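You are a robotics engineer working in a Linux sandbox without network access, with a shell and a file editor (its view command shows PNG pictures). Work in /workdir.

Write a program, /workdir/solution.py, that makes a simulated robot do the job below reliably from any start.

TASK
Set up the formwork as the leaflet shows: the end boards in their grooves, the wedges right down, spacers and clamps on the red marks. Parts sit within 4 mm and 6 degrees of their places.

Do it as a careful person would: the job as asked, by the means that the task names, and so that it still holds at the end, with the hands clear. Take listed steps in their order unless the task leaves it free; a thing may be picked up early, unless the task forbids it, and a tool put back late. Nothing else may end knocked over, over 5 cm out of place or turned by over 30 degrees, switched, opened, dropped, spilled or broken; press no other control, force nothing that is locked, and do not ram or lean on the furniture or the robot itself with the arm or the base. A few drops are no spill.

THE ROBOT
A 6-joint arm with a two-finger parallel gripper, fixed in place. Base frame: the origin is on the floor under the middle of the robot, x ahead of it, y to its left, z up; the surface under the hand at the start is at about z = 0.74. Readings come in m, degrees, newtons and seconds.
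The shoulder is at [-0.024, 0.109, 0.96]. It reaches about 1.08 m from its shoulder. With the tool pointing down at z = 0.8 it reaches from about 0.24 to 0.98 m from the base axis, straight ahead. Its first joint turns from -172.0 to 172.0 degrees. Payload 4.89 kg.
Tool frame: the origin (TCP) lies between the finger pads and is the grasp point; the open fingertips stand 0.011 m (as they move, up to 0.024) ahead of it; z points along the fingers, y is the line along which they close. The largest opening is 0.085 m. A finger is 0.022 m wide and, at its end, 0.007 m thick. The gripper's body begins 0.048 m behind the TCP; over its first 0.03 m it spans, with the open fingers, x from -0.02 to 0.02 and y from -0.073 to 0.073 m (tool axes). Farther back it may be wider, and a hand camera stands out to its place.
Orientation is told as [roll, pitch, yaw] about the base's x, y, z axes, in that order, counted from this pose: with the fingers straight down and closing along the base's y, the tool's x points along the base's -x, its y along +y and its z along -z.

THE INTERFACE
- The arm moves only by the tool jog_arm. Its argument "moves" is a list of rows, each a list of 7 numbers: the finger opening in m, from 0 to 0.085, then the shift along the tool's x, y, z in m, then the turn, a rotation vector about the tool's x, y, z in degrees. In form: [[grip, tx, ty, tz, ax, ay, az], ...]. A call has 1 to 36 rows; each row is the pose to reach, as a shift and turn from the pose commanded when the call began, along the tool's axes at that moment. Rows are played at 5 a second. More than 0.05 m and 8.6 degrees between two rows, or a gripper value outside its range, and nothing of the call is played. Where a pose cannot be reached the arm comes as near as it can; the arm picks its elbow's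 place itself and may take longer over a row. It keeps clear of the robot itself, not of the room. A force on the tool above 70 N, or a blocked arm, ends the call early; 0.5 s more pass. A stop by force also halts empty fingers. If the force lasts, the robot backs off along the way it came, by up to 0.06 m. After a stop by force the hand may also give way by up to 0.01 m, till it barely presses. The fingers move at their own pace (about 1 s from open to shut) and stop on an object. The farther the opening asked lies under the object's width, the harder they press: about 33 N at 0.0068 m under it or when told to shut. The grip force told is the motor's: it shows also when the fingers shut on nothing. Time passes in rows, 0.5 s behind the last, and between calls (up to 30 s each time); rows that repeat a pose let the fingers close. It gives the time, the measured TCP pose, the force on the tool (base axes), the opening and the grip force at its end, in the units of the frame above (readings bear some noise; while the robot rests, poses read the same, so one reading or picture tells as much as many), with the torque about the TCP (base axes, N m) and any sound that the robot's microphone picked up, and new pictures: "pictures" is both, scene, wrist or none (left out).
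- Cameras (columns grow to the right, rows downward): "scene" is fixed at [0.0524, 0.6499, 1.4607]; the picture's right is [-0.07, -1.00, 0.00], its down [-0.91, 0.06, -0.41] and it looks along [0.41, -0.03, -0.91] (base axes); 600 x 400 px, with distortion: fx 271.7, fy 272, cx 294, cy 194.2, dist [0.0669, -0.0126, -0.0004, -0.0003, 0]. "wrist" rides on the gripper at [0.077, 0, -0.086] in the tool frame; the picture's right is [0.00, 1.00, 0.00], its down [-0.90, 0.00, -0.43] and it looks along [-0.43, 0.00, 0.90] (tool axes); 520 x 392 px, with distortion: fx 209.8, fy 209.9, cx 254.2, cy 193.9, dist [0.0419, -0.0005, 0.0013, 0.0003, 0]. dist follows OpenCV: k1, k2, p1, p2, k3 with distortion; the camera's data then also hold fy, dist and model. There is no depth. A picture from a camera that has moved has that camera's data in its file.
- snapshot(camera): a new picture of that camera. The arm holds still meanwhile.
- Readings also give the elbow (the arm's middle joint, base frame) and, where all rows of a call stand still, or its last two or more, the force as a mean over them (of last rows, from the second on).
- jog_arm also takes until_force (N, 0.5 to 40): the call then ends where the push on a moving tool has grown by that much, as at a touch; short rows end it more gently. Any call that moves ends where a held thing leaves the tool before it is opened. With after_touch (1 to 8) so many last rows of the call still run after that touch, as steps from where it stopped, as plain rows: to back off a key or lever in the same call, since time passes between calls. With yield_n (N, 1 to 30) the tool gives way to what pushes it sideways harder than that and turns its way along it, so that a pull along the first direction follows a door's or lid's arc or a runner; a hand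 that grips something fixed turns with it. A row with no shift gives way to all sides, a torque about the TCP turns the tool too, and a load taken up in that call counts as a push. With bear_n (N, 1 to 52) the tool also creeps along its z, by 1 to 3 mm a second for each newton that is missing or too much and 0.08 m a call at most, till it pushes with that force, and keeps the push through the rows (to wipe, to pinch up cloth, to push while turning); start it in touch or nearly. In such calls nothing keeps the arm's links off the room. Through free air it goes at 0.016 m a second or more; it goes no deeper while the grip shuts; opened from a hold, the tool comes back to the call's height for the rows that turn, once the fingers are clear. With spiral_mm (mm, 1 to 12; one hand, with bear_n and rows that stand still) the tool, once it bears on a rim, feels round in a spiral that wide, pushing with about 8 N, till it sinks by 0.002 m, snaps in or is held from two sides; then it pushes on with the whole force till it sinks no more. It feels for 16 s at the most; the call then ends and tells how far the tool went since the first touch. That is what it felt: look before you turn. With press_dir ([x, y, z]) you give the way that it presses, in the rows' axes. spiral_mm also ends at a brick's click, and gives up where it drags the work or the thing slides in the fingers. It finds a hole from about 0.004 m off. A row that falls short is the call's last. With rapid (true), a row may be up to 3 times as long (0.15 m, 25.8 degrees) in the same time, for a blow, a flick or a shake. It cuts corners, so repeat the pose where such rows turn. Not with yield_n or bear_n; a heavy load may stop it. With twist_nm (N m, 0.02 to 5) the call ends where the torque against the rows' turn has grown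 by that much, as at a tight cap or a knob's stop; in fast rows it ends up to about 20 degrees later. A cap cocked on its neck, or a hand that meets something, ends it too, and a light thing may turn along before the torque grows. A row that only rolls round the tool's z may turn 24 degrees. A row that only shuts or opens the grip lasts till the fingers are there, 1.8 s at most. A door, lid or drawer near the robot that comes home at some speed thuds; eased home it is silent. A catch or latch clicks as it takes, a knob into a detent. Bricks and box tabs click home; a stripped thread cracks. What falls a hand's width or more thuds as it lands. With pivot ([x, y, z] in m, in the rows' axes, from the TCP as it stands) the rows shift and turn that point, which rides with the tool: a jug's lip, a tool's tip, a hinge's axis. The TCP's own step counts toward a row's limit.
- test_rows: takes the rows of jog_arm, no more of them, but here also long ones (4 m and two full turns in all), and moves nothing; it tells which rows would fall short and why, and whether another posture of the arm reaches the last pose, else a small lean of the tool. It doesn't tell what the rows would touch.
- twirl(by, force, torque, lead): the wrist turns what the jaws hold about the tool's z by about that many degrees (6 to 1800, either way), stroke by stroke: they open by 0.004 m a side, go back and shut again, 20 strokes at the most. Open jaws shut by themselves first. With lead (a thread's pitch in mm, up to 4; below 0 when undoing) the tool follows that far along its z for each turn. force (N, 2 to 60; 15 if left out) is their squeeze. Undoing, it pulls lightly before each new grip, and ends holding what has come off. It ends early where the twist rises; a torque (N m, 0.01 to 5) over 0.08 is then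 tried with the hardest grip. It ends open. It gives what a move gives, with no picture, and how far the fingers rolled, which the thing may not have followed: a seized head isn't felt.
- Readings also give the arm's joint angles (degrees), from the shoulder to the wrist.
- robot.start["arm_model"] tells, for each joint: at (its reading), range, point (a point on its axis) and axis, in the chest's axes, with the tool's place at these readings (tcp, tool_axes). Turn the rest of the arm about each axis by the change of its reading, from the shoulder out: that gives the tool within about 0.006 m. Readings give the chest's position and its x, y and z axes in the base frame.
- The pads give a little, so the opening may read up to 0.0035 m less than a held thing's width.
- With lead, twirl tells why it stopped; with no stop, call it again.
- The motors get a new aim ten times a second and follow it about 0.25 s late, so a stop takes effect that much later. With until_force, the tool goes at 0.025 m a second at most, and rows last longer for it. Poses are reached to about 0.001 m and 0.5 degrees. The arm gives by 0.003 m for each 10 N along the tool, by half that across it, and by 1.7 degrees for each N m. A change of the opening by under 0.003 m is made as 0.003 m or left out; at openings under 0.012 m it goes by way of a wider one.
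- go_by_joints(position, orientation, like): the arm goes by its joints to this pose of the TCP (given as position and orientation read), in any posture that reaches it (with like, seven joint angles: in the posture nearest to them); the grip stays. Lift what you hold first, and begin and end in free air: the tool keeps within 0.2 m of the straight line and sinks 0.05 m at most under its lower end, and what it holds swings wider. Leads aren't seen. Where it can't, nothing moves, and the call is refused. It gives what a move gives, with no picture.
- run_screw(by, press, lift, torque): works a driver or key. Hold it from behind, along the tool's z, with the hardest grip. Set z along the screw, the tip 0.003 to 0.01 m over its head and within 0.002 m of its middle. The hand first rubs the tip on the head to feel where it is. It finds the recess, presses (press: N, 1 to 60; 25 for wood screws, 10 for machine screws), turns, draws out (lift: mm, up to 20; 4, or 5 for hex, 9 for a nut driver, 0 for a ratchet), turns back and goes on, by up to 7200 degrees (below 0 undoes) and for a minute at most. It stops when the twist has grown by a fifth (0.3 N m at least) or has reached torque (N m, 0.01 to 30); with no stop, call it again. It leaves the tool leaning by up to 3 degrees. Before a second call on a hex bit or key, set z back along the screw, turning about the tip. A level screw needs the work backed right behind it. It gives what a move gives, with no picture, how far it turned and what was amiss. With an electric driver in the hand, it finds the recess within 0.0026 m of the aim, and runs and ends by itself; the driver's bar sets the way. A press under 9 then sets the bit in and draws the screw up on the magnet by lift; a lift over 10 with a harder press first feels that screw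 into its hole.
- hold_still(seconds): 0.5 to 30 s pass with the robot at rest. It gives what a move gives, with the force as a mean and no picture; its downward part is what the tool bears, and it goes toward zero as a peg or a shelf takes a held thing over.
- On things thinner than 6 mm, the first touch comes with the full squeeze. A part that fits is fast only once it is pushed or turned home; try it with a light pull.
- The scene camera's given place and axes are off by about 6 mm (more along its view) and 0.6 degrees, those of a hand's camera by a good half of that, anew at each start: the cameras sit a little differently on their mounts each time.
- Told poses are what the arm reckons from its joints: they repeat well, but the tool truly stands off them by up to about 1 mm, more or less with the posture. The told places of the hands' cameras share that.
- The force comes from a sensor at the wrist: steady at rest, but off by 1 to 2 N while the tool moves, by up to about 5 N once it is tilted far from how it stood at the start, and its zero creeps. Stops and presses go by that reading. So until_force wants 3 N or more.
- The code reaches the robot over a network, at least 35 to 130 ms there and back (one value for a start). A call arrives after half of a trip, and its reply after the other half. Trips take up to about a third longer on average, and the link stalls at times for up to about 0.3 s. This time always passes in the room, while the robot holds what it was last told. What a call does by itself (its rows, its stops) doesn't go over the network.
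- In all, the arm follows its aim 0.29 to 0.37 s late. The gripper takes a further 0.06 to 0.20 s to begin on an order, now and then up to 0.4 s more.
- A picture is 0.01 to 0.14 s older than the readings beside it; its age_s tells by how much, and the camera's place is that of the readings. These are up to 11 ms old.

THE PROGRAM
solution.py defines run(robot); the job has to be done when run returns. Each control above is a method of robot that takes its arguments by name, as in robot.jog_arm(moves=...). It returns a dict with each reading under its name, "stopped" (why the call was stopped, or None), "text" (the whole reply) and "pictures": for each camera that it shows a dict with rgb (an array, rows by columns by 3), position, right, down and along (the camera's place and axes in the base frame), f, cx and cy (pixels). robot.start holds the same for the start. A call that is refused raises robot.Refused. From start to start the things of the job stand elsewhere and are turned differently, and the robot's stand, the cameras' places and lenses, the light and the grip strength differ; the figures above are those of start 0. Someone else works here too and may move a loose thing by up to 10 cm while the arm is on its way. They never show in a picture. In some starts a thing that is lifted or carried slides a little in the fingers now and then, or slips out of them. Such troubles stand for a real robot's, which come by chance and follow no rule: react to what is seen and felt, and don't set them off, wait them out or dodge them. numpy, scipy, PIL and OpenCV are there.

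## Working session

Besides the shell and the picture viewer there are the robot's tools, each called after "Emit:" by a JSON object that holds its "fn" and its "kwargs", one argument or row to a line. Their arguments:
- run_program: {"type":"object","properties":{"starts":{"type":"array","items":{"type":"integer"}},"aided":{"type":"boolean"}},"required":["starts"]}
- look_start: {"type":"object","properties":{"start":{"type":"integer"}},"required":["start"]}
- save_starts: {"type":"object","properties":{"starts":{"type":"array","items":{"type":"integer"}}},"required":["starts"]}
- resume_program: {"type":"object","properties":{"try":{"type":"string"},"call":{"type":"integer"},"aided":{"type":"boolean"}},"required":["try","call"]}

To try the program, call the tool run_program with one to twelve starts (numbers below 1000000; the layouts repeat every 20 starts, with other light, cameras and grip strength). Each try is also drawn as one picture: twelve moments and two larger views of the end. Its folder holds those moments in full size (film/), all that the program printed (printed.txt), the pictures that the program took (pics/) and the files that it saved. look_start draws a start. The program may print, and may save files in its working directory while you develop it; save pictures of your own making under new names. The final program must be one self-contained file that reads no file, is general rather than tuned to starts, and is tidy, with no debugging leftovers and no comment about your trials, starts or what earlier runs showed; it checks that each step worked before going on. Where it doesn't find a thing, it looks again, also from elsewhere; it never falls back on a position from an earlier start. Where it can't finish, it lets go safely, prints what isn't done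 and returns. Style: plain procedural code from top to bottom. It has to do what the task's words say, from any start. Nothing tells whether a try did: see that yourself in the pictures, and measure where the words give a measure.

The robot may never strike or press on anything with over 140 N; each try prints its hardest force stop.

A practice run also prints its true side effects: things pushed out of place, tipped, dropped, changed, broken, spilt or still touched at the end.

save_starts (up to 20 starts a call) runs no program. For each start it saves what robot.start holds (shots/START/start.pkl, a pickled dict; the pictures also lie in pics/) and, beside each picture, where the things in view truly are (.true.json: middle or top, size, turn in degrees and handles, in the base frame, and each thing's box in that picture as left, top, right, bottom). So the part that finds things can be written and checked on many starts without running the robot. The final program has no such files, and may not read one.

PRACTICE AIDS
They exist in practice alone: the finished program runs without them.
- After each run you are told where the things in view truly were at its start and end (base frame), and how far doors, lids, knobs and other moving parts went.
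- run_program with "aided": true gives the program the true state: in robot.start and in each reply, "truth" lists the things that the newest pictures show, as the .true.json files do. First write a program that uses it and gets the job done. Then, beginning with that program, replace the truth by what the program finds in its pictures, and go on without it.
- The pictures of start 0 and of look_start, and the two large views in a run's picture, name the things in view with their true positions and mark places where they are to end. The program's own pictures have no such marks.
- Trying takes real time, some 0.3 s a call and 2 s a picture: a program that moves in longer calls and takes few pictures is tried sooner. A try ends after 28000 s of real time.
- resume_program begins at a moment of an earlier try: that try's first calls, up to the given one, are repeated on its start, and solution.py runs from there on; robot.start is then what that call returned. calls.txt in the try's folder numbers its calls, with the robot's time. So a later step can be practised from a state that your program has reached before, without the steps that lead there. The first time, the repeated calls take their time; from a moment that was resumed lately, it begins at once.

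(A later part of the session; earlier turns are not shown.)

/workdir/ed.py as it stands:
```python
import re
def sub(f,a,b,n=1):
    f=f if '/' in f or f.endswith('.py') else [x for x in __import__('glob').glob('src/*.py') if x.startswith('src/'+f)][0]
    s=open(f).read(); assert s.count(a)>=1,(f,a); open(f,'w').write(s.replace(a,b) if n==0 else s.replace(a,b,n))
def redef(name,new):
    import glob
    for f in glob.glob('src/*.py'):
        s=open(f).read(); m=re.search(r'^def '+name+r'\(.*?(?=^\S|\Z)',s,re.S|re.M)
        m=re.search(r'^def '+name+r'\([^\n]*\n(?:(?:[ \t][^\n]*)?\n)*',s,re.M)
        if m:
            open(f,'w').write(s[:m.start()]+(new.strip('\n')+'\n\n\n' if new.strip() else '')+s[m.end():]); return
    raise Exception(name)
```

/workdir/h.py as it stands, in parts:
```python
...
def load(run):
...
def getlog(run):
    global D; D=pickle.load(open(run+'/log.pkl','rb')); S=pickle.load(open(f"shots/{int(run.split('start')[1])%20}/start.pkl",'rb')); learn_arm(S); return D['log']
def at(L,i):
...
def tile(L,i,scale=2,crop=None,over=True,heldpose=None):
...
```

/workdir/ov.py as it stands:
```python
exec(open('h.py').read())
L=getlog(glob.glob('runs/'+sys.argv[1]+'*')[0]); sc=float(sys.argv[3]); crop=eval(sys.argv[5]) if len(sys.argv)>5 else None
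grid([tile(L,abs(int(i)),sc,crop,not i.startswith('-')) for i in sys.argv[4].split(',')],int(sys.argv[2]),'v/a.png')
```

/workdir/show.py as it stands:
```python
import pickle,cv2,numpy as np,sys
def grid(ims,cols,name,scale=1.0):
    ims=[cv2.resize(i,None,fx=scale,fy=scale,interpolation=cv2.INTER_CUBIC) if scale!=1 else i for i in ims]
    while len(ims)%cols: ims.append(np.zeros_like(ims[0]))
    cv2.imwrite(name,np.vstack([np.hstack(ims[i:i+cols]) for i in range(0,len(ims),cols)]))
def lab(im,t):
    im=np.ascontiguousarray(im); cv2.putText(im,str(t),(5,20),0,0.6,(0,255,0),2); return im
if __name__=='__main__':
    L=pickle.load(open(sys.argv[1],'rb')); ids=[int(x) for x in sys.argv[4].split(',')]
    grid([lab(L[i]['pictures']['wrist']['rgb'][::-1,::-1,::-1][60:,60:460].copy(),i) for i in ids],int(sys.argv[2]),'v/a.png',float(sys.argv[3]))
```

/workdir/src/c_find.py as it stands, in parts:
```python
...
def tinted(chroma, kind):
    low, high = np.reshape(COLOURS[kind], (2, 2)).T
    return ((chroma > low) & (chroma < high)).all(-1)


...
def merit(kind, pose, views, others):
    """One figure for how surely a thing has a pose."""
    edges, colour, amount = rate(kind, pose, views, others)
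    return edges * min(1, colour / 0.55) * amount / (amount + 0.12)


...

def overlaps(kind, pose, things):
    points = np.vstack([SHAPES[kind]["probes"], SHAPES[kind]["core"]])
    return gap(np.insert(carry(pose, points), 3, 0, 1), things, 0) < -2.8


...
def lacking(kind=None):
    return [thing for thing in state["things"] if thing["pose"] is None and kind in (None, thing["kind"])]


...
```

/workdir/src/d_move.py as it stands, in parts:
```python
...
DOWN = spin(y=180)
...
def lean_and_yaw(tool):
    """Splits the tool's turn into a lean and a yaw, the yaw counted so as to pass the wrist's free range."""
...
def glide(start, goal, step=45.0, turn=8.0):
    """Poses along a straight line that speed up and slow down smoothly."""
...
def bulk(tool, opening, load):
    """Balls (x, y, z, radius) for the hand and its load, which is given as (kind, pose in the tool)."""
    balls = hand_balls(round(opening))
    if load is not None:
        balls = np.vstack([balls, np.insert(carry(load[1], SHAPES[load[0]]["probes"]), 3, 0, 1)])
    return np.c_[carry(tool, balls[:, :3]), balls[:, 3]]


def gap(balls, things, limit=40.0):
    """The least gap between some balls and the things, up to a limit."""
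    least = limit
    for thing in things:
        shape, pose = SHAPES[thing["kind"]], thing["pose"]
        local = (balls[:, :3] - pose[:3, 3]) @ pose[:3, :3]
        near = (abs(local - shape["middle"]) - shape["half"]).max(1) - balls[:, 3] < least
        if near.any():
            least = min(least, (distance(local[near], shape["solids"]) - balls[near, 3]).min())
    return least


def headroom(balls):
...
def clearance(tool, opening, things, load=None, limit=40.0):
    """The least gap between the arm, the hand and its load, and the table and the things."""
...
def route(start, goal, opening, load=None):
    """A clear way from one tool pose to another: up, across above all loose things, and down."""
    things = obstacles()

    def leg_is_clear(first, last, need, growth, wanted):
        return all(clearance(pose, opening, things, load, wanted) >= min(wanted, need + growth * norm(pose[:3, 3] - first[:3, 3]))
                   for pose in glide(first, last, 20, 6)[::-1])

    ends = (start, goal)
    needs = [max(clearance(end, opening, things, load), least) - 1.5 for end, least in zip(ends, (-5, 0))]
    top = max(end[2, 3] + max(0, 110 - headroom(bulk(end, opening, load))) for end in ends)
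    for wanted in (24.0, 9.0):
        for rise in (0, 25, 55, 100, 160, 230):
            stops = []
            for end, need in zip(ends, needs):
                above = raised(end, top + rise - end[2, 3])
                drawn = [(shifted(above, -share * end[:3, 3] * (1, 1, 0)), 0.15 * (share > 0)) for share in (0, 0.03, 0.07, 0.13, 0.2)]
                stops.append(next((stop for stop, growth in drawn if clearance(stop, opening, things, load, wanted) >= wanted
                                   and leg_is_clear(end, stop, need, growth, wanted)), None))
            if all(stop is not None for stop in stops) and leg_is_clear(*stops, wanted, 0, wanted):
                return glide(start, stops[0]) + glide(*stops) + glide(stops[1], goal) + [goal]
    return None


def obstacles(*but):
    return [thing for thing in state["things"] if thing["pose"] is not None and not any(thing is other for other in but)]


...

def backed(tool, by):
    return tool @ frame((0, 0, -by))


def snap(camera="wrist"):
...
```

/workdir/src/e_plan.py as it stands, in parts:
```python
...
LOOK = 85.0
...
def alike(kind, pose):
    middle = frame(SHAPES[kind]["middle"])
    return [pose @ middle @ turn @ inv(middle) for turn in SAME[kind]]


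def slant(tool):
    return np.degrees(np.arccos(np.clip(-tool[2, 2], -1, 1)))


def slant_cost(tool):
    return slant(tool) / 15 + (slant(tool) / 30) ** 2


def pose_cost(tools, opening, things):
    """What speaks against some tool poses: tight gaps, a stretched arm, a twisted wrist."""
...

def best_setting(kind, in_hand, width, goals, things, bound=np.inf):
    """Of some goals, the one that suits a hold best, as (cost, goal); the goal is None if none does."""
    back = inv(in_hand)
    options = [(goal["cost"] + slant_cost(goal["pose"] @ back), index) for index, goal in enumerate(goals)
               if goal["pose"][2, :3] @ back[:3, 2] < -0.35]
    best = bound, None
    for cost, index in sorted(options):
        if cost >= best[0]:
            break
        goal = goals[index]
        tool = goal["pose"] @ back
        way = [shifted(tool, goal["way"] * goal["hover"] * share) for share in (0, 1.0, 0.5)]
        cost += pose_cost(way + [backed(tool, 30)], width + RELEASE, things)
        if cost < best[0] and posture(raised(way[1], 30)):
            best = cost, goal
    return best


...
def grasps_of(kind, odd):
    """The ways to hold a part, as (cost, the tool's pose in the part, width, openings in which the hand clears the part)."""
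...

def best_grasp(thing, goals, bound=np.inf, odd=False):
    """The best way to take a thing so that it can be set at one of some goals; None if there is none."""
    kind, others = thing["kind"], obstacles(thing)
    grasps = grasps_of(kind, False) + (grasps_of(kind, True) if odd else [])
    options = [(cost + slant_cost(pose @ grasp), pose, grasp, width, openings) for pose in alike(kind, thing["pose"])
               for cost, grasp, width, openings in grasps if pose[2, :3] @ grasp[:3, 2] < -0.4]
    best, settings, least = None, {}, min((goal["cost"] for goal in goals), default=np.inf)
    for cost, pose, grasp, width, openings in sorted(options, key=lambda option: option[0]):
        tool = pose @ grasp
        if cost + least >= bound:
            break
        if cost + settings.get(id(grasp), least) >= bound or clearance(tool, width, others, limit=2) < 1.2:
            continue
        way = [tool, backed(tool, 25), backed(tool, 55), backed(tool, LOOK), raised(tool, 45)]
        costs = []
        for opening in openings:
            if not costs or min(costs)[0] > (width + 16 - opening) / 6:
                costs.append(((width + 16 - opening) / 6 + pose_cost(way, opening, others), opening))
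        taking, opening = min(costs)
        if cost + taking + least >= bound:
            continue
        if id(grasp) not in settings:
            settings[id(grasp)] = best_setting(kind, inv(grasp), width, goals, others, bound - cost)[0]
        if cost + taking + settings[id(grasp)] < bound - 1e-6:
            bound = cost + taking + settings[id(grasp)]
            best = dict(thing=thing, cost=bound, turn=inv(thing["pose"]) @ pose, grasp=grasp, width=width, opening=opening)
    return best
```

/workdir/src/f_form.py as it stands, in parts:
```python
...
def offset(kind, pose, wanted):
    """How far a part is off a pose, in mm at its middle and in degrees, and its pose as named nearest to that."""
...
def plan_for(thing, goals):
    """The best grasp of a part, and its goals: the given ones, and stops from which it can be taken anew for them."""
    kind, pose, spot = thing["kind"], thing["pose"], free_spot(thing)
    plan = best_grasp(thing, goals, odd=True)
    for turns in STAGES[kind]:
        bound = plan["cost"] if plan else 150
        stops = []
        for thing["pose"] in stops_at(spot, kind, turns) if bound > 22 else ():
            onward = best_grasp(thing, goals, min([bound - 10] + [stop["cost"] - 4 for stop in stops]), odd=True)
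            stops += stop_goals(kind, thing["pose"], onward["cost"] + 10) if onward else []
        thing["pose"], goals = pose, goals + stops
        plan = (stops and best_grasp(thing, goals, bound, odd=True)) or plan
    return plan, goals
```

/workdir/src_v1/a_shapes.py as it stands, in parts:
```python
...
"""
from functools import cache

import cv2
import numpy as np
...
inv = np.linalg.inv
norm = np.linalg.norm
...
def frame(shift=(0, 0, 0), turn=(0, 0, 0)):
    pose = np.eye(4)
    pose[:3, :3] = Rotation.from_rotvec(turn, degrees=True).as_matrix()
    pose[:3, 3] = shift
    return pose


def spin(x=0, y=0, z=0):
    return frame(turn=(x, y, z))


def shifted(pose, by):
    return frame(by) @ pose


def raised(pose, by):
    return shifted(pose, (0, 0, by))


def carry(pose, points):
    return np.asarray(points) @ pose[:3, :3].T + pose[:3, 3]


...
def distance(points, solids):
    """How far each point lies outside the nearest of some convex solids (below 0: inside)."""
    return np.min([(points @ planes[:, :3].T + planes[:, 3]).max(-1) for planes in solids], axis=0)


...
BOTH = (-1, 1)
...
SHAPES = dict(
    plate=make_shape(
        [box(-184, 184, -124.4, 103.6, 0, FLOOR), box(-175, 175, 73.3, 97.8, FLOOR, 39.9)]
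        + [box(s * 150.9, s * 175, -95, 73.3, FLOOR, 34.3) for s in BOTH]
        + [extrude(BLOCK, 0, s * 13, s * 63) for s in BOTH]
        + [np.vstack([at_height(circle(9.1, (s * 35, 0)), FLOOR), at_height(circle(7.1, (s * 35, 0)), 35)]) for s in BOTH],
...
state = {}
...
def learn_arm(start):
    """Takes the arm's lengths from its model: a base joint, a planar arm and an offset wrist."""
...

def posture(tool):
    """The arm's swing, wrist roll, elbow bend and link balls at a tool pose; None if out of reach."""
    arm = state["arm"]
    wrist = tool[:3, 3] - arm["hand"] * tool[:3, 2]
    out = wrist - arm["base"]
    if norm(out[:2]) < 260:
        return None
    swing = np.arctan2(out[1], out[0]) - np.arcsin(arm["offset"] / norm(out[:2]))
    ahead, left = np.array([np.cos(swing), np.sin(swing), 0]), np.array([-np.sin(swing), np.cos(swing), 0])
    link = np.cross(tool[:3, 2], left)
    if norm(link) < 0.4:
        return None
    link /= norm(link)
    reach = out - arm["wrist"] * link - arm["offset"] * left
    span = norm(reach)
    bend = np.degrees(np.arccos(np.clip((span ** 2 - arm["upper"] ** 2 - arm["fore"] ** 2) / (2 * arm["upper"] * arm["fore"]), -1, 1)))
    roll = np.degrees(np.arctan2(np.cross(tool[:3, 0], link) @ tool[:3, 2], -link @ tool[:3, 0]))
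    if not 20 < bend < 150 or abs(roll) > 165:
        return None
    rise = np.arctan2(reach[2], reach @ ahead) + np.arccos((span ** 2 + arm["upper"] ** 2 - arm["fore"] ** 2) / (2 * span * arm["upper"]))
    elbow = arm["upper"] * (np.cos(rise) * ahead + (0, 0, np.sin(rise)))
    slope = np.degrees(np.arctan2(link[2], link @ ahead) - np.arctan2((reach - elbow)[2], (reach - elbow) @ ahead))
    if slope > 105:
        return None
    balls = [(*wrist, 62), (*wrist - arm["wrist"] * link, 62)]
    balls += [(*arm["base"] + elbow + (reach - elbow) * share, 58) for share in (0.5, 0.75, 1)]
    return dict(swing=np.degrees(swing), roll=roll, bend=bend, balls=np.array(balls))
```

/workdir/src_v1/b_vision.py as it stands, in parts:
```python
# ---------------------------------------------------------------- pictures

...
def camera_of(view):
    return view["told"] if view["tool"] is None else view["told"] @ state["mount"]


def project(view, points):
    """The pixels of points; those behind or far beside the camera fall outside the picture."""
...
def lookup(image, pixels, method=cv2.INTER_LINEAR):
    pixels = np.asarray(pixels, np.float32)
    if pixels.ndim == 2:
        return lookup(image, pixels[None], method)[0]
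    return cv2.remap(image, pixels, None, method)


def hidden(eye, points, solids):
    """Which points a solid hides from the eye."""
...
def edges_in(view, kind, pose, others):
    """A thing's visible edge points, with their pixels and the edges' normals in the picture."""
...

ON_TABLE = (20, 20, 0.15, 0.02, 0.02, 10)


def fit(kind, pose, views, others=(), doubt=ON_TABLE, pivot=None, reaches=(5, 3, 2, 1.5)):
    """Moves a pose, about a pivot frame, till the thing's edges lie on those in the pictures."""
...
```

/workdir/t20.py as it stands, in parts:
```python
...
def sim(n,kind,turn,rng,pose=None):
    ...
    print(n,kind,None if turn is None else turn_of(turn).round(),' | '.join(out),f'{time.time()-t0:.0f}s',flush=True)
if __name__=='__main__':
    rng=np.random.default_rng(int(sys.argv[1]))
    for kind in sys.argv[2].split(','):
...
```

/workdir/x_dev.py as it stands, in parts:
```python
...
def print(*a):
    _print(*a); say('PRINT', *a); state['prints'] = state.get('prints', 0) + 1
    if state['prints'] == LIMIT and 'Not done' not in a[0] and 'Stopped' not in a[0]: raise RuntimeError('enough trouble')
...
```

```bash
cd /workdir && cat > /tmp/e3.py <<'EOF'
from ed import *
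redef('gap','''
def gap(balls, things, limit=40.0):
    """The least gap between some balls and the things, up to a limit."""
    if not things:
        return limit
    shapes, poses = [SHAPES[thing["kind"]] for thing in things], np.array([thing["pose"] for thing in things])
    middles, halves = (np.array([shape[key] for shape in shapes])[..., None] for key in ("middle", "half"))
    local = poses[:, :3, :3].transpose(0, 2, 1) @ (balls[:, :3].T - poses[:, :3, 3:])
    near = (abs(local - middles) - halves).max(1) - balls[:, 3] < limit
    return min([limit] + [(distance(local[index].T[near[index]], shapes[index]["solids"]) - balls[near[index], 3]).min()
                          for index in np.flatnonzero(near.any(1))])
''')
redef('posture','''
def posture(tool):
    """The arm's swing, wrist roll, elbow bend and link balls at a tool pose; None if out of reach."""
    arm = state["arm"]
    wrist = tool[:3, 3] - arm["hand"] * tool[:3, 2]
    x, y, z = wrist - arm["base"]
    if hypot(x, y) < 260:
        return None
    swing = atan2(y, x) - asin(arm["offset"] / hypot(x, y))
    plane = np.array([[cos(swing), sin(swing), 0], [-sin(swing), cos(swing), 0], [0, 0, 1]])
    axes = plane @ tool[:3, :3]
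    if hypot(axes[0, 2], axes[2, 2]) < 0.4:
        return None
    link = np.array([-axes[2, 2], 0, axes[0, 2]]) / hypot(axes[0, 2], axes[2, 2])
    ahead, up = plane[0, :2] @ (x, y) - arm["wrist"] * link[0], z - arm["wrist"] * link[2]
    span, upper, fore = hypot(ahead, up), arm["upper"], arm["fore"]
    bend = degrees(acos(max(-1, min(1, (span ** 2 - upper ** 2 - fore ** 2) / (2 * upper * fore)))))
    roll = degrees(atan2(-link @ axes[:, 1], -link @ axes[:, 0]))
    if not 20 < bend < 150 or abs(roll) > 165:
        return None
    rise = atan2(up, ahead) + acos((span ** 2 + upper ** 2 - fore ** 2) / (2 * span * upper))
    elbow, end = np.array([upper * cos(rise), 0, upper * sin(rise)]), np.array([ahead, 0, up])
    if degrees(atan2(link[2], link[0]) - atan2(up - elbow[2], ahead - elbow[0])) > 105:
        return None
    centres = [wrist, wrist - arm["wrist"] * link @ plane, *arm["base"] + (elbow + np.outer((0.5, 0.75, 1), end - elbow)) @ plane]
    return dict(swing=degrees(swing), roll=roll, bend=bend, balls=np.column_stack([centres, (62, 62, 58, 58, 58)]))
''')
sub('a','from functools import cache\n','from functools import cache\nfrom math import acos, asin, atan2, cos, degrees, hypot, sin\n')
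sub('d','return np.c_[carry(tool, balls[:, :3]), balls[:, 3]]','return np.column_stack([carry(tool, balls[:, :3]), balls[:, 3]])')
sub('e','return np.degrees(np.arccos(np.clip(-tool[2, 2], -1, 1)))','return degrees(acos(max(-1, min(1, -tool[2, 2]))))')
redef('best_grasp','''
def best_grasp(thing, goals, bound=np.inf, odd=False, settings=None):
    """The best way to take a thing so that it can be set at one of some goals; None if there is none."""
    kind, others = thing["kind"], obstacles(thing)
    grasps = grasps_of(kind, False) + (grasps_of(kind, True) if odd else [])
    options = [(cost + slant_cost(pose @ grasp), pose, grasp, width, openings) for pose in alike(kind, thing["pose"])
               for cost, grasp, width, openings in grasps if pose[2, :3] @ grasp[:3, 2] < -0.4]
    best, least = None, min((goal["cost"] for goal in goals), default=np.inf)
    settings = {} if settings is None else settings
    for cost, pose, grasp, width, openings in sorted(options, key=lambda option: option[0]):
        tool = pose @ grasp
        if cost + least >= bound:
            break
        if cost + settings.get(id(grasp), least) >= bound or clearance(tool, width, others, limit=2) < 1.2:
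            continue
        if id(grasp) not in settings:
            settings[id(grasp)] = best_setting(kind, inv(grasp), width, goals, others)[0]
        way = [tool, backed(tool, LOOK), backed(tool, 25), backed(tool, 55), raised(tool, 45)]
        for opening in openings:
            total = cost + settings[id(grasp)] + (width + 16 - opening) / 6
            if total < bound and (total := total + pose_cost(way, opening, others)) < bound:
                bound = total
                best = dict(thing=thing, cost=total, turn=inv(thing["pose"]) @ pose, grasp=grasp, width=width, opening=opening)
    return best
''')
sub('e','def best_setting(kind, in_hand, width, goals, things, bound=np.inf):','def best_setting(kind, in_hand, width, goals, things):')
sub('e','    best = bound, None\n','    best = np.inf, None\n')
sub('e','''    options = [(goal["cost"] + slant_cost(goal["pose"] @ back), index) for index, goal in enumerate(goals)
               if goal["pose"][2, :3] @ back[:3, 2] < -0.35]''','''    tools = np.array([goal["pose"] for goal in goals]) @ back
    options = [(goals[index]["cost"] + slant_cost(tools[index]), index) for index in np.flatnonzero(tools[:, 2, 2] < -0.35)]''')
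sub('e','''        goal = goals[index]
        tool = goal["pose"] @ back
''','''        goal, tool = goals[index], tools[index]
''')
redef('shifted','''
def shifted(pose, by):
    pose = pose.copy()
    pose[:3, 3] += by
    return pose
''')
redef('backed','''
def backed(tool, by):
    return shifted(tool, -by * tool[:3, 2])
''')
sub('f','''        stops = []
''','''        stops, settings = [], {}
''')
sub('f','for stop in stops]), odd=True)','for stop in stops]), True, settings)')
EOF
cp src/a_shapes.py /tmp/a_old.py; python /tmp/e3.py; python - <<'EOF'
exec(open('/workdir/h.py').read())
S=pickle.load(open('shots/0/start.pkl','rb')); learn_arm(S); new=posture
s=open('/tmp/a_old.py').read(); exec(s[s.index('def posture'):s.index('# ---------------------------------------------------------------- pictures')]); rng=np.random.default_rng(0); m=0;n=0
for i in range(3000):
    T=frame(rng.uniform((200,-500,750),(1000,900,1100)),rng.normal(0,30,3))@spin(z=rng.uniform(0,360))@DOWN; a,b=new(T),posture(T)
    assert (a is None)==(b is None)
    if a: n+=1; m=max(m,*[np.abs(np.array(a[k])-b[k]).max() for k in a])
print(n,m)
EOF
export OMP_NUM_THREADS=1 OPENBLAS_NUM_THREADS=1; (timeout 560 python t20.py 0 15,16,side,end,pipe > /tmp/a.txt 2>&1 &  timeout 560 python t20.py 1 spacer,clamp,wedge,bar > /tmp/b.txt 2>&1; wait); cat /tmp/a.txt /tmp/b.txt
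```

```text
15 wedge None c40 w15 15/15 [-18.   0.  30.]->[-1.  0.  0.] | c20 w20 52/38 [-13.   0.  94.]->home NOROUTE 3s
16 wedge None c19 w35 27/57 [ 0. 21. 83.]->home NOROUTE NOROUTE0 1s
17 side [90.  0.  0.] c36 w70 30/60 [-7. 12. 35.]->[-1.  0.  0.] | c11 w21 45/45 [10.  0. 68.]->home 5s
12 side [-90.   0.   0.] c37 w70 30/60 [  7. -12.  35.]->[1. 0. 0.] | c11 w21 38/52 [11.  0. 67.]->home 4s
4 end [90.  0.  0.] c37 w70 30/60 [ -9. -15.  35.]->[-1.  0.  0.] | c11 w15 52/38 [-9.  0. 69.]->home 6s
15 end [ 0. 90.  0.] c12 w15 38/52 [-4.  0. 67.]->home 0s
7 pipe [ 0. 90.  0.] c15 w25 38/52 [16.  0. 68.]->home 1s
9 spacer [90.  0.  0.] c52 w27 30/60 [ 11. -20.  14.]->[1. 0. 0.] | c26 w22 45/45 [12.  0. 31.]->[0. 0. 1.] | c5 w22 0/18 [-0.  0. 36.]->home 10s
10 spacer [180.   0.   0.] c52 w22 45/45 [-16.   0.  -3.]->[-1.  0.  0.] NOROUTE | c26 w22 45/45 [12.  0. 31.]->[0. 0. 1.] NOROUTE NOROUTE0 | c5 w22 0/18 [-0.  0. 36.]->home 12s
19 clamp [90.  0.  0.] c37 w12 30/60 [ 13. -22.  36.]->[1. 0. 0.] | c11 w19 52/37 [-10.   0.  49.]->home 4s
5 clamp [180.   0.   0.] c42 w19 30/60 [13.  0. 14.]->[1. 0. 0.] | c11 w19 52/38 [-10.   0.  49.]->home 3s
11 wedge [87.  0.  0.] c18 w35 27/57 [ 0. 21. 83.]->home 1s
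11 wedge [ 0. 90.  0.] c35 w20 0/0 [-16.   0.  77.]->[-1.  0.  0.] | c20 w20 52/38 [-13.   0.  94.]->home NOROUTE 3s
9 bar [0. 0. 0.] c14 w10 0/16 [-35.   0.  21.]->home 1sTraceback (most recent call last):
  File "<stdin>", line 3, in <module>
ValueError: substring not found
```

```bash
cd /workdir && python - <<'EOF'
exec(open('/workdir/h.py').read())
S=pickle.load(open('shots/0/start.pkl','rb')); learn_arm(S); new=posture
s=open('/tmp/a_old.py').read(); exec(s[s.index('def posture'):]); rng=np.random.default_rng(0); m=0;n=0
for i in range(3000):
    T=frame(rng.uniform((200,-500,750),(1000,900,1100)),rng.normal(0,30,3))@spin(z=rng.uniform(0,360))@DOWN; a,b=new(T),posture(T)
    assert (a is None)==(b is None)
    if a: n+=1; m=max(m,*[np.abs(np.array(a[k])-b[k]).max() for k in a])
print(n,m)
EOF
cat > /tmp/d.py <<'EOF'
src=open('t20.py').read(); exec(src[:src.index("if __name__=='__main__':\n    rng")])
_r=route
def route(a,b,o,load=None):
    r=_r(a,b,o,load)
    if r is None:
        f=lambda T:(lambda j: f"({j['swing']:.0f} r{j['roll']:.0f} b{j['bend']:.0f})" if j else 'X')(posture(T))
        print('  ends',a[:3,3],lean_and_yaw(a),f(a),b[:3,3],lean_and_yaw(b),f(b))
        print('  up',[f(raised(a,z)) for z in (30,60,100)],[f(raised(b,z)) for z in (30,60,100)])
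        print('  way',' '.join(f(T) for T in glide(raised(a,60),raised(b,30),80,25)))
    return r
rng=np.random.default_rng(0); sim(15,'wedge',None,rng); sim(16,'wedge',None,rng)
EOF
python /tmp/d.py
```

```text
1729 329.8785484240376
  ends [420.55 470.72 815.5 ] [-26.25  45.47  30.  ] (37 r-4 b61) [524.83 116.   965.08] [-37.52  -2.9  268.85] (15 r-109 b112)
  up ['(37 r-4 b59)', '(37 r-4 b58)', '(37 r-4 b55)'] ['(15 r-109 b109)', '(15 r-109 b106)', '(15 r-109 b102)']
  way (37 r-2 b58) (37 r4 b60) (36 r13 b63) (35 r25 b66) (34 r40 b70) (33 r57 b74) (31 r75 b78) (30 r95 b82) (28 r116 b86) (26 r137 b90) (25 r158 b94) X (21 r-163 b101) (19 r-145 b104) (18 r-131 b106) (16 r-119 b108) (16 r-112 b109) (15 r-109 b109)
15 wedge None c40 w15 15/15 [-18.   0.  30.]->[-1.  0.  0.] | c20 w20 52/38 [-13.   0.  94.]->home NOROUTE 3s
  ends [668.8  108.92 894.6 ] [ 0.02 12.   -0.1 ] (-2 r2 b88) [ 759.5  -194.69  846.55] [  24.11   11.24 -245.  ] (-31 r149 b59)
  up ['(-2 r2 b86)', '(-2 r2 b83)', '(-2 r2 b79)'] ['(-31 r149 b57)', '(-31 r149 b55)', '(-31 r149 b51)']
  way (-3 r-0 b83) (-4 r-6 b83) (-5 r-15 b83) (-7 r-27 b83) (-9 r-42 b83) (-12 r-58 b82) (-14 r-75 b81) (-17 r-94 b79) (-20 r-112 b77) (-22 r-131 b74) (-24 r-149 b71) X X X (-30 r157 b59) (-31 r151 b58) (-31 r149 b57)
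  ends [ 743.41 -160.2   815.55] [  24.11   11.24 -245.  ] (-29 r147 b68) [555.22 147.12 955.02] [ 0.1 56.6 -0.1] (1 r-1 b68)
  up ['(-29 r147 b66)', '(-29 r147 b65)', '(-29 r147 b62)'] ['(1 r-1 b65)', '(1 r-1 b62)', '(1 r-1 b58)']
  way (-29 r149 b65) (-29 r155 b65) (-27 r163 b66) X X (-22 r-157 b69) (-20 r-141 b69) (-18 r-124 b70) (-15 r-107 b70) (-12 r-89 b69) (-10 r-72 b69) (-7 r-56 b68) (-5 r-41 b68) (-3 r-28 b67) (-1 r-17 b66) (-0 r-8 b66) (1 r-3 b65) (1 r-1 b65)
16 wedge None c19 w35 27/57 [ 0. 21. 83.]->home NOROUTE NOROUTE0 1s
```

```bash
cd /workdir && sed -i 's/roll = degrees(atan2(-link @ axes\[:, 1\], -link @ axes\[:, 0\]))/roll = degrees(atan2(link @ axes[:, 1], -link @ axes[:, 0]))/' src/a_shapes.py && python - <<'EOF'
exec(open('/workdir/h.py').read())
S=pickle.load(open('shots/0/start.pkl','rb')); learn_arm(S); new=posture
s=open('/tmp/a_old.py').read(); exec(s[s.index('def posture'):]); rng=np.random.default_rng(0); m=0;n=0
for i in range(3000):
    T=frame(rng.uniform((200,-500,750),(1000,900,1100)),rng.normal(0,30,3))@spin(z=rng.uniform(0,360))@DOWN; a,b=new(T),posture(T)
    assert (a is None)==(b is None)
    if a: n+=1; m=max(m,*[np.abs(np.array(a[k])-b[k]).max() for k in a])
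print(n,m)
EOF
export OMP_NUM_THREADS=1 OPENBLAS_NUM_THREADS=1; K=side,end,pipe,spacer,clamp,wedge,bar; (timeout 560 python t20.py 2 15,35,$K,$K,$K,$K > /tmp/a.txt 2>&1 &  timeout 560 python t20.py 3 $K,$K,$K,$K > /tmp/b.txt 2>&1; wait); cat /tmp/a.txt /tmp/b.txt | wc -l;  cat /tmp/a.txt /tmp/b.txt | grep "NO\|Err"
```

```text
1729 4.547473508864641e-13
57
FileNotFoundError: [Errno 2] No such file or directory: 'shots/35/start.pkl'
```

```bash
cd /workdir && export OMP_NUM_THREADS=1 OPENBLAS_NUM_THREADS=1; K=side,end,pipe,spacer,clamp,wedge,bar; head -1 /tmp/a.txt; (timeout 560 python t20.py 2 $K,$K,$K,$K,$K,$K,$K > /tmp/a.txt 2>&1 &  timeout 560 python t20.py 4 $K,$K,$K,$K,$K,$K,$K > /tmp/b.txt 2>&1; wait); cat /tmp/a.txt /tmp/b.txt | wc -l;  cat /tmp/a.txt /tmp/b.txt | grep "NO\|Err"; grep "^[0-9]* side" /tmp/a.txt | cut -c1-150 | head -8
```

```text
15 wedge None c40 w15 15/15 [-18.   0.  30.]->[-1.  0.  0.] | c20 w20 52/38 [-13.   0.  94.]->home 3s
168
18 wedge [87.  0.  0.] NONE 1s
16 side [90.  0.  0.] c37 w70 30/60 [ 7. 12. 35.]->[1. 0. 0.] | c11 w21 38/52 [11.  0. 67.]->home 4s
5 side [-90.   0.   0.] c36 w70 30/60 [  7. -12.  35.]->[1. 0. 0.] | c11 w21 38/52 [11.  0. 67.]->home 3s
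13 side [90.  0.  0.] c36 w70 30/60 [-7. 12. 35.]->[-1.  0.  0.] | c11 w21 38/52 [11.  0. 67.]->home 3s
5 side [-90.   0.   0.] c36 w70 30/60 [ -7. -12.  35.]->[-1.  0.  0.] | c11 w21 38/52 [11.  0. 67.]->home 3s
9 side [90.  0.  0.] c36 w70 30/60 [-7. 12. 35.]->[-1.  0.  0.] | c11 w21 45/45 [-10.   0.  68.]->home 3s
18 side [-90.   0.   0.] c36 w70 30/60 [  7. -12.  35.]->[1. 0. 0.] | c11 w21 37/52 [-11.   0.  67.]->home 3s
12 side [90.  0.  0.] c36 w70 30/60 [-7. 12. 35.]->[-1.  0.  0.] | c11 w21 45/45 [10.  0. 68.]->home 3s
1 side [-90.   0.   0.] c37 w70 30/60 [ -7. -12.  35.]->[-1.  0.  0.] | c11 w21 45/45 [10.  0. 68.]->home 3s
```

```bash
cd /workdir && cat > src/c_more.py <<'EOF'


# ---------------------------------------------------------------- finding a part that lies any way

SPHERE = Rotation.random(150, 0).apply((0, 0, 1))


def fresh_edges(view, kind):
    """A picture's edge map, kept only beside a kind's colour and off the edges of known things."""
    keep = cv2.dilate(tinted(view["chroma"], kind).astype(np.uint8), np.ones((5, 5))) & view["free"]
    for thing in obstacles():
        _, pixels, normal = edges_in(view, thing["kind"], thing["pose"], obstacles(thing))
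        along = normal[:, ::-1] * (-2.5, 2.5)
        cv2.polylines(keep, list(np.stack([pixels - along, pixels + along], 1).round().astype(np.int32)), False, 0, 2)
    return view["grid"] * keep[..., None]


def agreement(view, edges, points, along):
    """How well an edge map bears out lines that run through some points in space."""
    pixels = project(view, points)
    x, y = np.moveaxis(project(view, points + along) - pixels, -1, 0)
    found = lookup(edges, pixels)
    return (found[..., 0] * (y * y - x * x) - found[..., 1] * 2 * x * y) / (x * x + y * y + 0.02)


def strokes(view, edges):
    """The straight stretches of an edge map, each as the rays to its two ends."""
    found = [cv2.createLineSegmentDetector(cv2.LSD_REFINE_STD, 0.9, 0.6, 1.2).detect(layer.astype(np.uint8))[0]
             for layer in (view["image"][..., 0], view["image"][..., 2])]
    ends = np.concatenate([np.zeros((1, 1, 4))] + [each for each in found if each is not None]).reshape(-1, 2, 2)
    strength = norm(lookup(edges, np.linspace(ends[:, 0], ends[:, 1], 9, axis=1)), axis=2).mean(1)
    worth = strength * norm(ends[:, 1] - ends[:, 0], axis=1)
    lens = np.vstack([np.c_[np.diag(view["focal"]), view["centre"]], (0, 0, 1)])
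    flat = cv2.undistortPoints(ends[np.argsort(-worth)[:80]].reshape(-1, 1, 2), lens, np.array(view["dist"], float))
    return np.insert(flat.reshape(-1, 2, 2), 2, 1, 2) @ camera_of(view)[:3, :3].T


def lines_in_space(views, maps, spot, most):
    """The ends of straight edges near a spot that several pictures agree on, the best first."""
    seen = [(camera_of(view)[:3, 3], strokes(view, edges)) for view, edges in zip(views, maps)]
    lines = []
    for (eye, rays), (other_eye, other_rays) in permutations(seen, 2):
        normal = np.cross(other_rays[:, 0], other_rays[:, 1])
        depth = normal @ (other_eye - eye) / (rays @ normal.T + 1e-12)
        ends = (eye + rays[:, :, None] * depth[..., None]).transpose(0, 2, 1, 3)
        toward = ends.mean(2) - other_eye
        between = (np.cross(other_rays[:, 0], toward) * np.cross(toward, other_rays[:, 1])).sum(2) > 0
        lines.append(ends[between & (depth > 0).all(1) & (ends[..., 2] > state["table"] + 3).all(2) & (norm(ends - spot, axis=3) < 330).all(2)])
    lines = np.concatenate(lines)
    lines = lines[norm(lines[:, 1] - lines[:, 0], axis=1) > 12][:30000]
    if not len(lines):
        return []
    length = norm(lines[:, 1] - lines[:, 0], axis=1)
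    points, along = np.linspace(lines[:, 0], lines[:, 1], 9, axis=1), (lines[:, 1] - lines[:, 0]) / length[:, None]
    worth = np.mean([agreement(view, edges, points, along[:, None]).mean(1).clip(0, 0.7) for view, edges in zip(views, maps)], axis=0)
    worth *= length.clip(0, 100) ** 0.3
    best = []
    while len(best) < most and worth.max() > 0:
        index = worth.argmax()
        best.append(lines[index])
        worth[(norm(np.cross(lines - lines[index, 0], along[index]), axis=2) < 6).all(1)] = 0
        worth[index] = 0
    return best


@cache
def outlines_of(kind):
    """For each direction of view, the indices of some edge points and some skin points that it shows."""
    shape, edges, skins = SHAPES[kind], [], []
    for direction in SPHERE:
        shown = ((shape["flanks"] @ direction).prod(1) <= 0) & ~hidden(direction * 1e4, shape["edge"], shape["solids"])
        front = (shape["facing"] @ direction > 0.05) & ~hidden(direction * 1e4, shape["skin"], shape["solids"])
        for table, indices, count in ((edges, np.flatnonzero(shown), 40), (skins, np.flatnonzero(front), 12)):
            table.append(indices[np.linspace(0, len(indices) - 1, count).astype(int)])
    return np.array(edges), np.array(skins)


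def rough_merit(kind, poses, views, maps):
    """A quick figure for each of many poses, from edge maps and colour."""
    shape, turns, places = SHAPES[kind], poses[:, :3, :3].transpose(0, 2, 1), poses[:, None, :3, 3]
    edges, colour = 0, 0
    for view, edge_map in zip(views, maps):
        toward = (turns @ (camera_of(view)[:3, 3] - poses[:, :3, 3])[..., None])[..., 0] - shape["middle"]
        outline, skin = (table[(toward @ SPHERE.T).argmax(1)] for table in outlines_of(kind))
        edges += agreement(view, edge_map, shape["edge"][outline] @ turns + places, shape["along"][outline] @ turns).mean(1)
        colour += lookup(tinted(view["chroma"], kind).astype(np.float32), project(view, shape["skin"][skin] @ turns + places)).mean(1)
    sunk = (shape["corners"] @ turns + places)[..., 2].min(1) < state["table"] - 4
    return edges * (0.3 + colour / len(views)) * ~sunk


def many_frames(shifts, turns):
    poses = np.tile(np.eye(4), (len(shifts), 1, 1))
    poses[:, :3, :3], poses[:, :3, 3] = turns.as_matrix(), shifts
    return poses


def poses_along(kind, line, count, dice):
    """Random poses in which an edge of a part lies on a line."""
    shape, length = SHAPES[kind], norm(line[1] - line[0])
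    reach = shape["along"] * 0.4 * min(length, 2 * shape["half"].max())
    roomy = np.flatnonzero((distance(shape["edge"] + reach, shape["solids"]) < 1) & (distance(shape["edge"] - reach, shape["solids"]) < 1))
    if not len(roomy):
        return np.zeros((0, 4, 4))
    chosen, direction = dice.choice(roomy, count), (line[1] - line[0]) / length
    halfway = shape["along"][chosen] * dice.choice(BOTH, (count, 1)) + direction
    turns = (Rotation.from_rotvec(direction * dice.uniform(0, 2 * np.pi, (count, 1)))
             * Rotation.from_rotvec(np.pi * halfway / norm(halfway, axis=1, keepdims=True)))
    return many_frames(line.mean(0) - turns.apply(shape["edge"][chosen]), turns)


def distinct(kind, poses, worth, most):
    """The best of some poses that differ from each other and clear the known things."""
    shape, best = SHAPES[kind], []
    centres = poses[:, :3, :3] @ shape["middle"] + poses[:, :3, 3]
    spans = np.einsum("nij,j,nkj->nik", poses[:, :3, :3], shape["half"], poses[:, :3, :3])
    worth = worth.copy()
    for _ in range(8 * most):
        index = worth.argmax()
        if len(best) == most or worth[index] <= 0:
            break
        if not overlaps(kind, poses[index], obstacles(), 6):
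            best.append(poses[index])
        worth[norm(centres - centres[index], axis=1) + norm(spans - spans[index], axis=(1, 2)) < 7] = 0
    return best


def any_way(kind, views, spot):
    """Fitted poses for a part that may lie any way near a spot, found from its straight edges."""
    dice, known = np.random.default_rng(0), obstacles()
    maps = [fresh_edges(view, kind) for view in views]
    blurred = [cv2.GaussianBlur(edges, (0, 0), 1.6) for edges in maps]
    batches = [poses_along(kind, line, 4000, dice) for line in lines_in_space(views, maps, spot, 12)]
    middle, angle = frame(SHAPES[kind]["middle"]), (1 / SHAPES[kind]["half"][[[1, 2], [0, 2], [0, 1]]].max(1)).clip(0, 0.05)
    for most, step in ((40, 2.5), (20, 1.5), (8, 0)):
        batches = [batch for batch in batches if len(batch)]
        if not batches:
            return []
        best = distinct(kind, np.concatenate(batches), np.concatenate([rough_merit(kind, batch, views, blurred) for batch in batches]), most)
        batches = [pose @ middle @ many_frames(dice.normal(0, step, (250, 3)), Rotation.from_rotvec(dice.normal(0, step, (250, 3)) * angle))
                   @ inv(middle) for pose in best]
    fits = [fit(kind, pose, views, known, ANY_WAY, reaches=(4, 3, 2, 1.5)) for pose in best]
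    if fits:
        top = max(fits, key=lambda pose: merit(kind, pose, views, known))
        fits += [fit(kind, top @ middle @ turn @ inv(middle), views, known, ANY_WAY, reaches=(4, 3, 2, 1.5))
                 for turn in (spin(x=180), spin(y=180), spin(z=180), spin(x=90), spin(x=-90))]
    return [pose for pose in fits if not overlaps(kind, pose, known)]


EOF
cat > /tmp/e4.py <<'EOF'
from ed import *
sub('a','from functools import cache\n','from functools import cache\nfrom itertools import permutations\n')
sub('b','ON_TABLE = (20, 20, 0.15, 0.02, 0.02, 10)\n','ON_TABLE = (20, 20, 0.15, 0.02, 0.02, 10)\nANY_WAY = (5, 5, 5, 5, 5, 5)\n')
sub('c_find','def overlaps(kind, pose, things):','def overlaps(kind, pose, things, depth=2.8):')
sub('c_find','things, 0) < -2.8','things, 0) < -depth')
EOF
python /tmp/e4.py; cat > t21.py <<'EOF'
exec(open('h.py').read())
def test(run,ids,kind,spot=None,hide=None,show=False):
    L=getlog(glob.glob('runs/'+run+'*')[0]); V=[at(L,i) for i in ids]; true=None
    if hide is not None:
        t=[t for t in obstacles() if t['kind']==kind][hide]; true=t['pose']; t['pose']=None; spot=true[:3,3]*(1,1,0)+(20,30,740)
    if spot is None: spot=lacking(kind)[0]['last'][:3,3]*(1,1,0)+(0,0,740)
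    t0=time.time(); P=any_way(kind,V,spot); R=sorted([(merit(kind,p,V,obstacles()),i) for i,p in enumerate(P)])[::-1]
    f=lambda p:(lambda l:f"{carry(l,SHAPES[kind]['middle']).round(1)} up{l[2,:3].round(2)}")(inv(state['plate']['pose'])@p) if true is None else '%.1fmm %.1fdeg'%offset(kind,p,true)[:2]
    print(run,kind,f'{time.time()-t0:.0f}s',' ; '.join(f'{m:.2f} {f(P[i])}' for m,i in R[:3]),flush=True)
if __name__=='__main__':
    test('010_start12',[19,20,21],'side'); test('010_start16',[52,53,54],'spacer'); test('010_start0',[36,37,38],'side')
    for k in ('end','wedge','spacer','pipe','clamp'):
        test('010_start16',[52,53,54],k,hide=1)
    for k in ('end','wedge','spacer','bar','pipe','clamp'):
        test('010_start3',[82,83,84,85],k,hide=0)
EOF
python t21.py
```

```text
010_start12 side 7s 0.87 [-328.8   26.5    9.7] up[ 0.   -1.    0.04] ; 0.87 [-328.8   26.5    9.7] up[-0.   -1.   -0.04] ; 0.87 [-328.8   26.5    9.7] up[-0.   -1.   -0.04]
010_start16 spacer 6s 0.62 [ 233.9 -117.4    9.7] up[-0.13 -0.91 -0.39] ; 0.57 [ 227.9 -117.    27.5] up[ 0.14 -0.35 -0.93] ; 0.57 [ 233.  -117.2    6.1] up[-0.09  0.96  0.26]
010_start0 side 6s 0.79 [  0.3 -68.5  56.1] up[-0. -0.  1.] ; 0.79 [  0.3 -68.5  56.1] up[ 0. -0. -1.] ; 0.79 [  0.3 -68.5  56.2] up[ 0. -0. -1.]
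010_start16 end 6s 
010_start16 wedge 6s 0.56 26.9mm 8.6deg ; 0.34 95.9mm 97.4deg ; 0.32 99.0mm 96.9degTraceback (most recent call last):
  File "/workdir/t21.py", line 13, in <module>
    test('010_start16',[52,53,54],k,hide=1)
    ~~~~^^^^^^^^^^^^^^^^^^^^^^^^^^^^^^^^^^^
  File "/workdir/t21.py", line 5, in test
    t=[t for t in obstacles() if t['kind']==kind][hide]; true=t['pose']; t['pose']=None; spot=true[:3,3]*(1,1,0)+(20,30,740)
      ~~~~~~~~~~~~~~~~~~~~~~~~~~~~~~~~~~~~~~~~~~~^^^^^^
IndexError: list index out of range
```

```bash
cd /workdir && cat > /tmp/d.py <<'EOF'
src=open('t21.py').read(); exec(src[:src.index("if __name__")])
test('010_start16',[52,53,54],'spacer',hide=0)
for k in ('pipe','clamp'): test('010_start16',[52,53,54],k,hide=0)
for k in ('end','wedge','spacer','bar','pipe','clamp'): test('010_start3',[82,83,84,85],k,hide=0)
EOF
python /tmp/d.py; python ov.py 010_start16 3 1 -52,-53,-54
```

```text
010_start16 spacer 6s 0.69 3.7mm 170.7deg ; 0.69 4.2mm 170.8deg ; 0.68 3.0mm 171.6deg
010_start16 pipe 5s 0.76 3.4mm 4.1deg ; 0.75 3.0mm 2.1deg ; 0.75 3.0mm 2.1deg
010_start16 clamp 6s 0.40 208.6mm 89.8deg ; 0.22 208.3mm 125.5deg ; 0.22 208.3mm 125.6deg
010_start3 end 9s 
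010_start3 wedge 7s 
010_start3 spacer 7s 0.56 301.8mm 95.9deg ; 0.56 299.8mm 147.8deg ; 0.56 17.1mm 178.6deg
010_start3 bar 9s 0.64 2.3mm 0.4deg ; 0.64 2.3mm 0.4deg ; 0.62 5.7mm 0.5deg
010_start3 pipe 6s 
010_start3 clamp 7s 0.69 269.6mm 147.3deg ; 0.68 269.8mm 147.3deg ; 0.68 269.8mm 147.3deg
```

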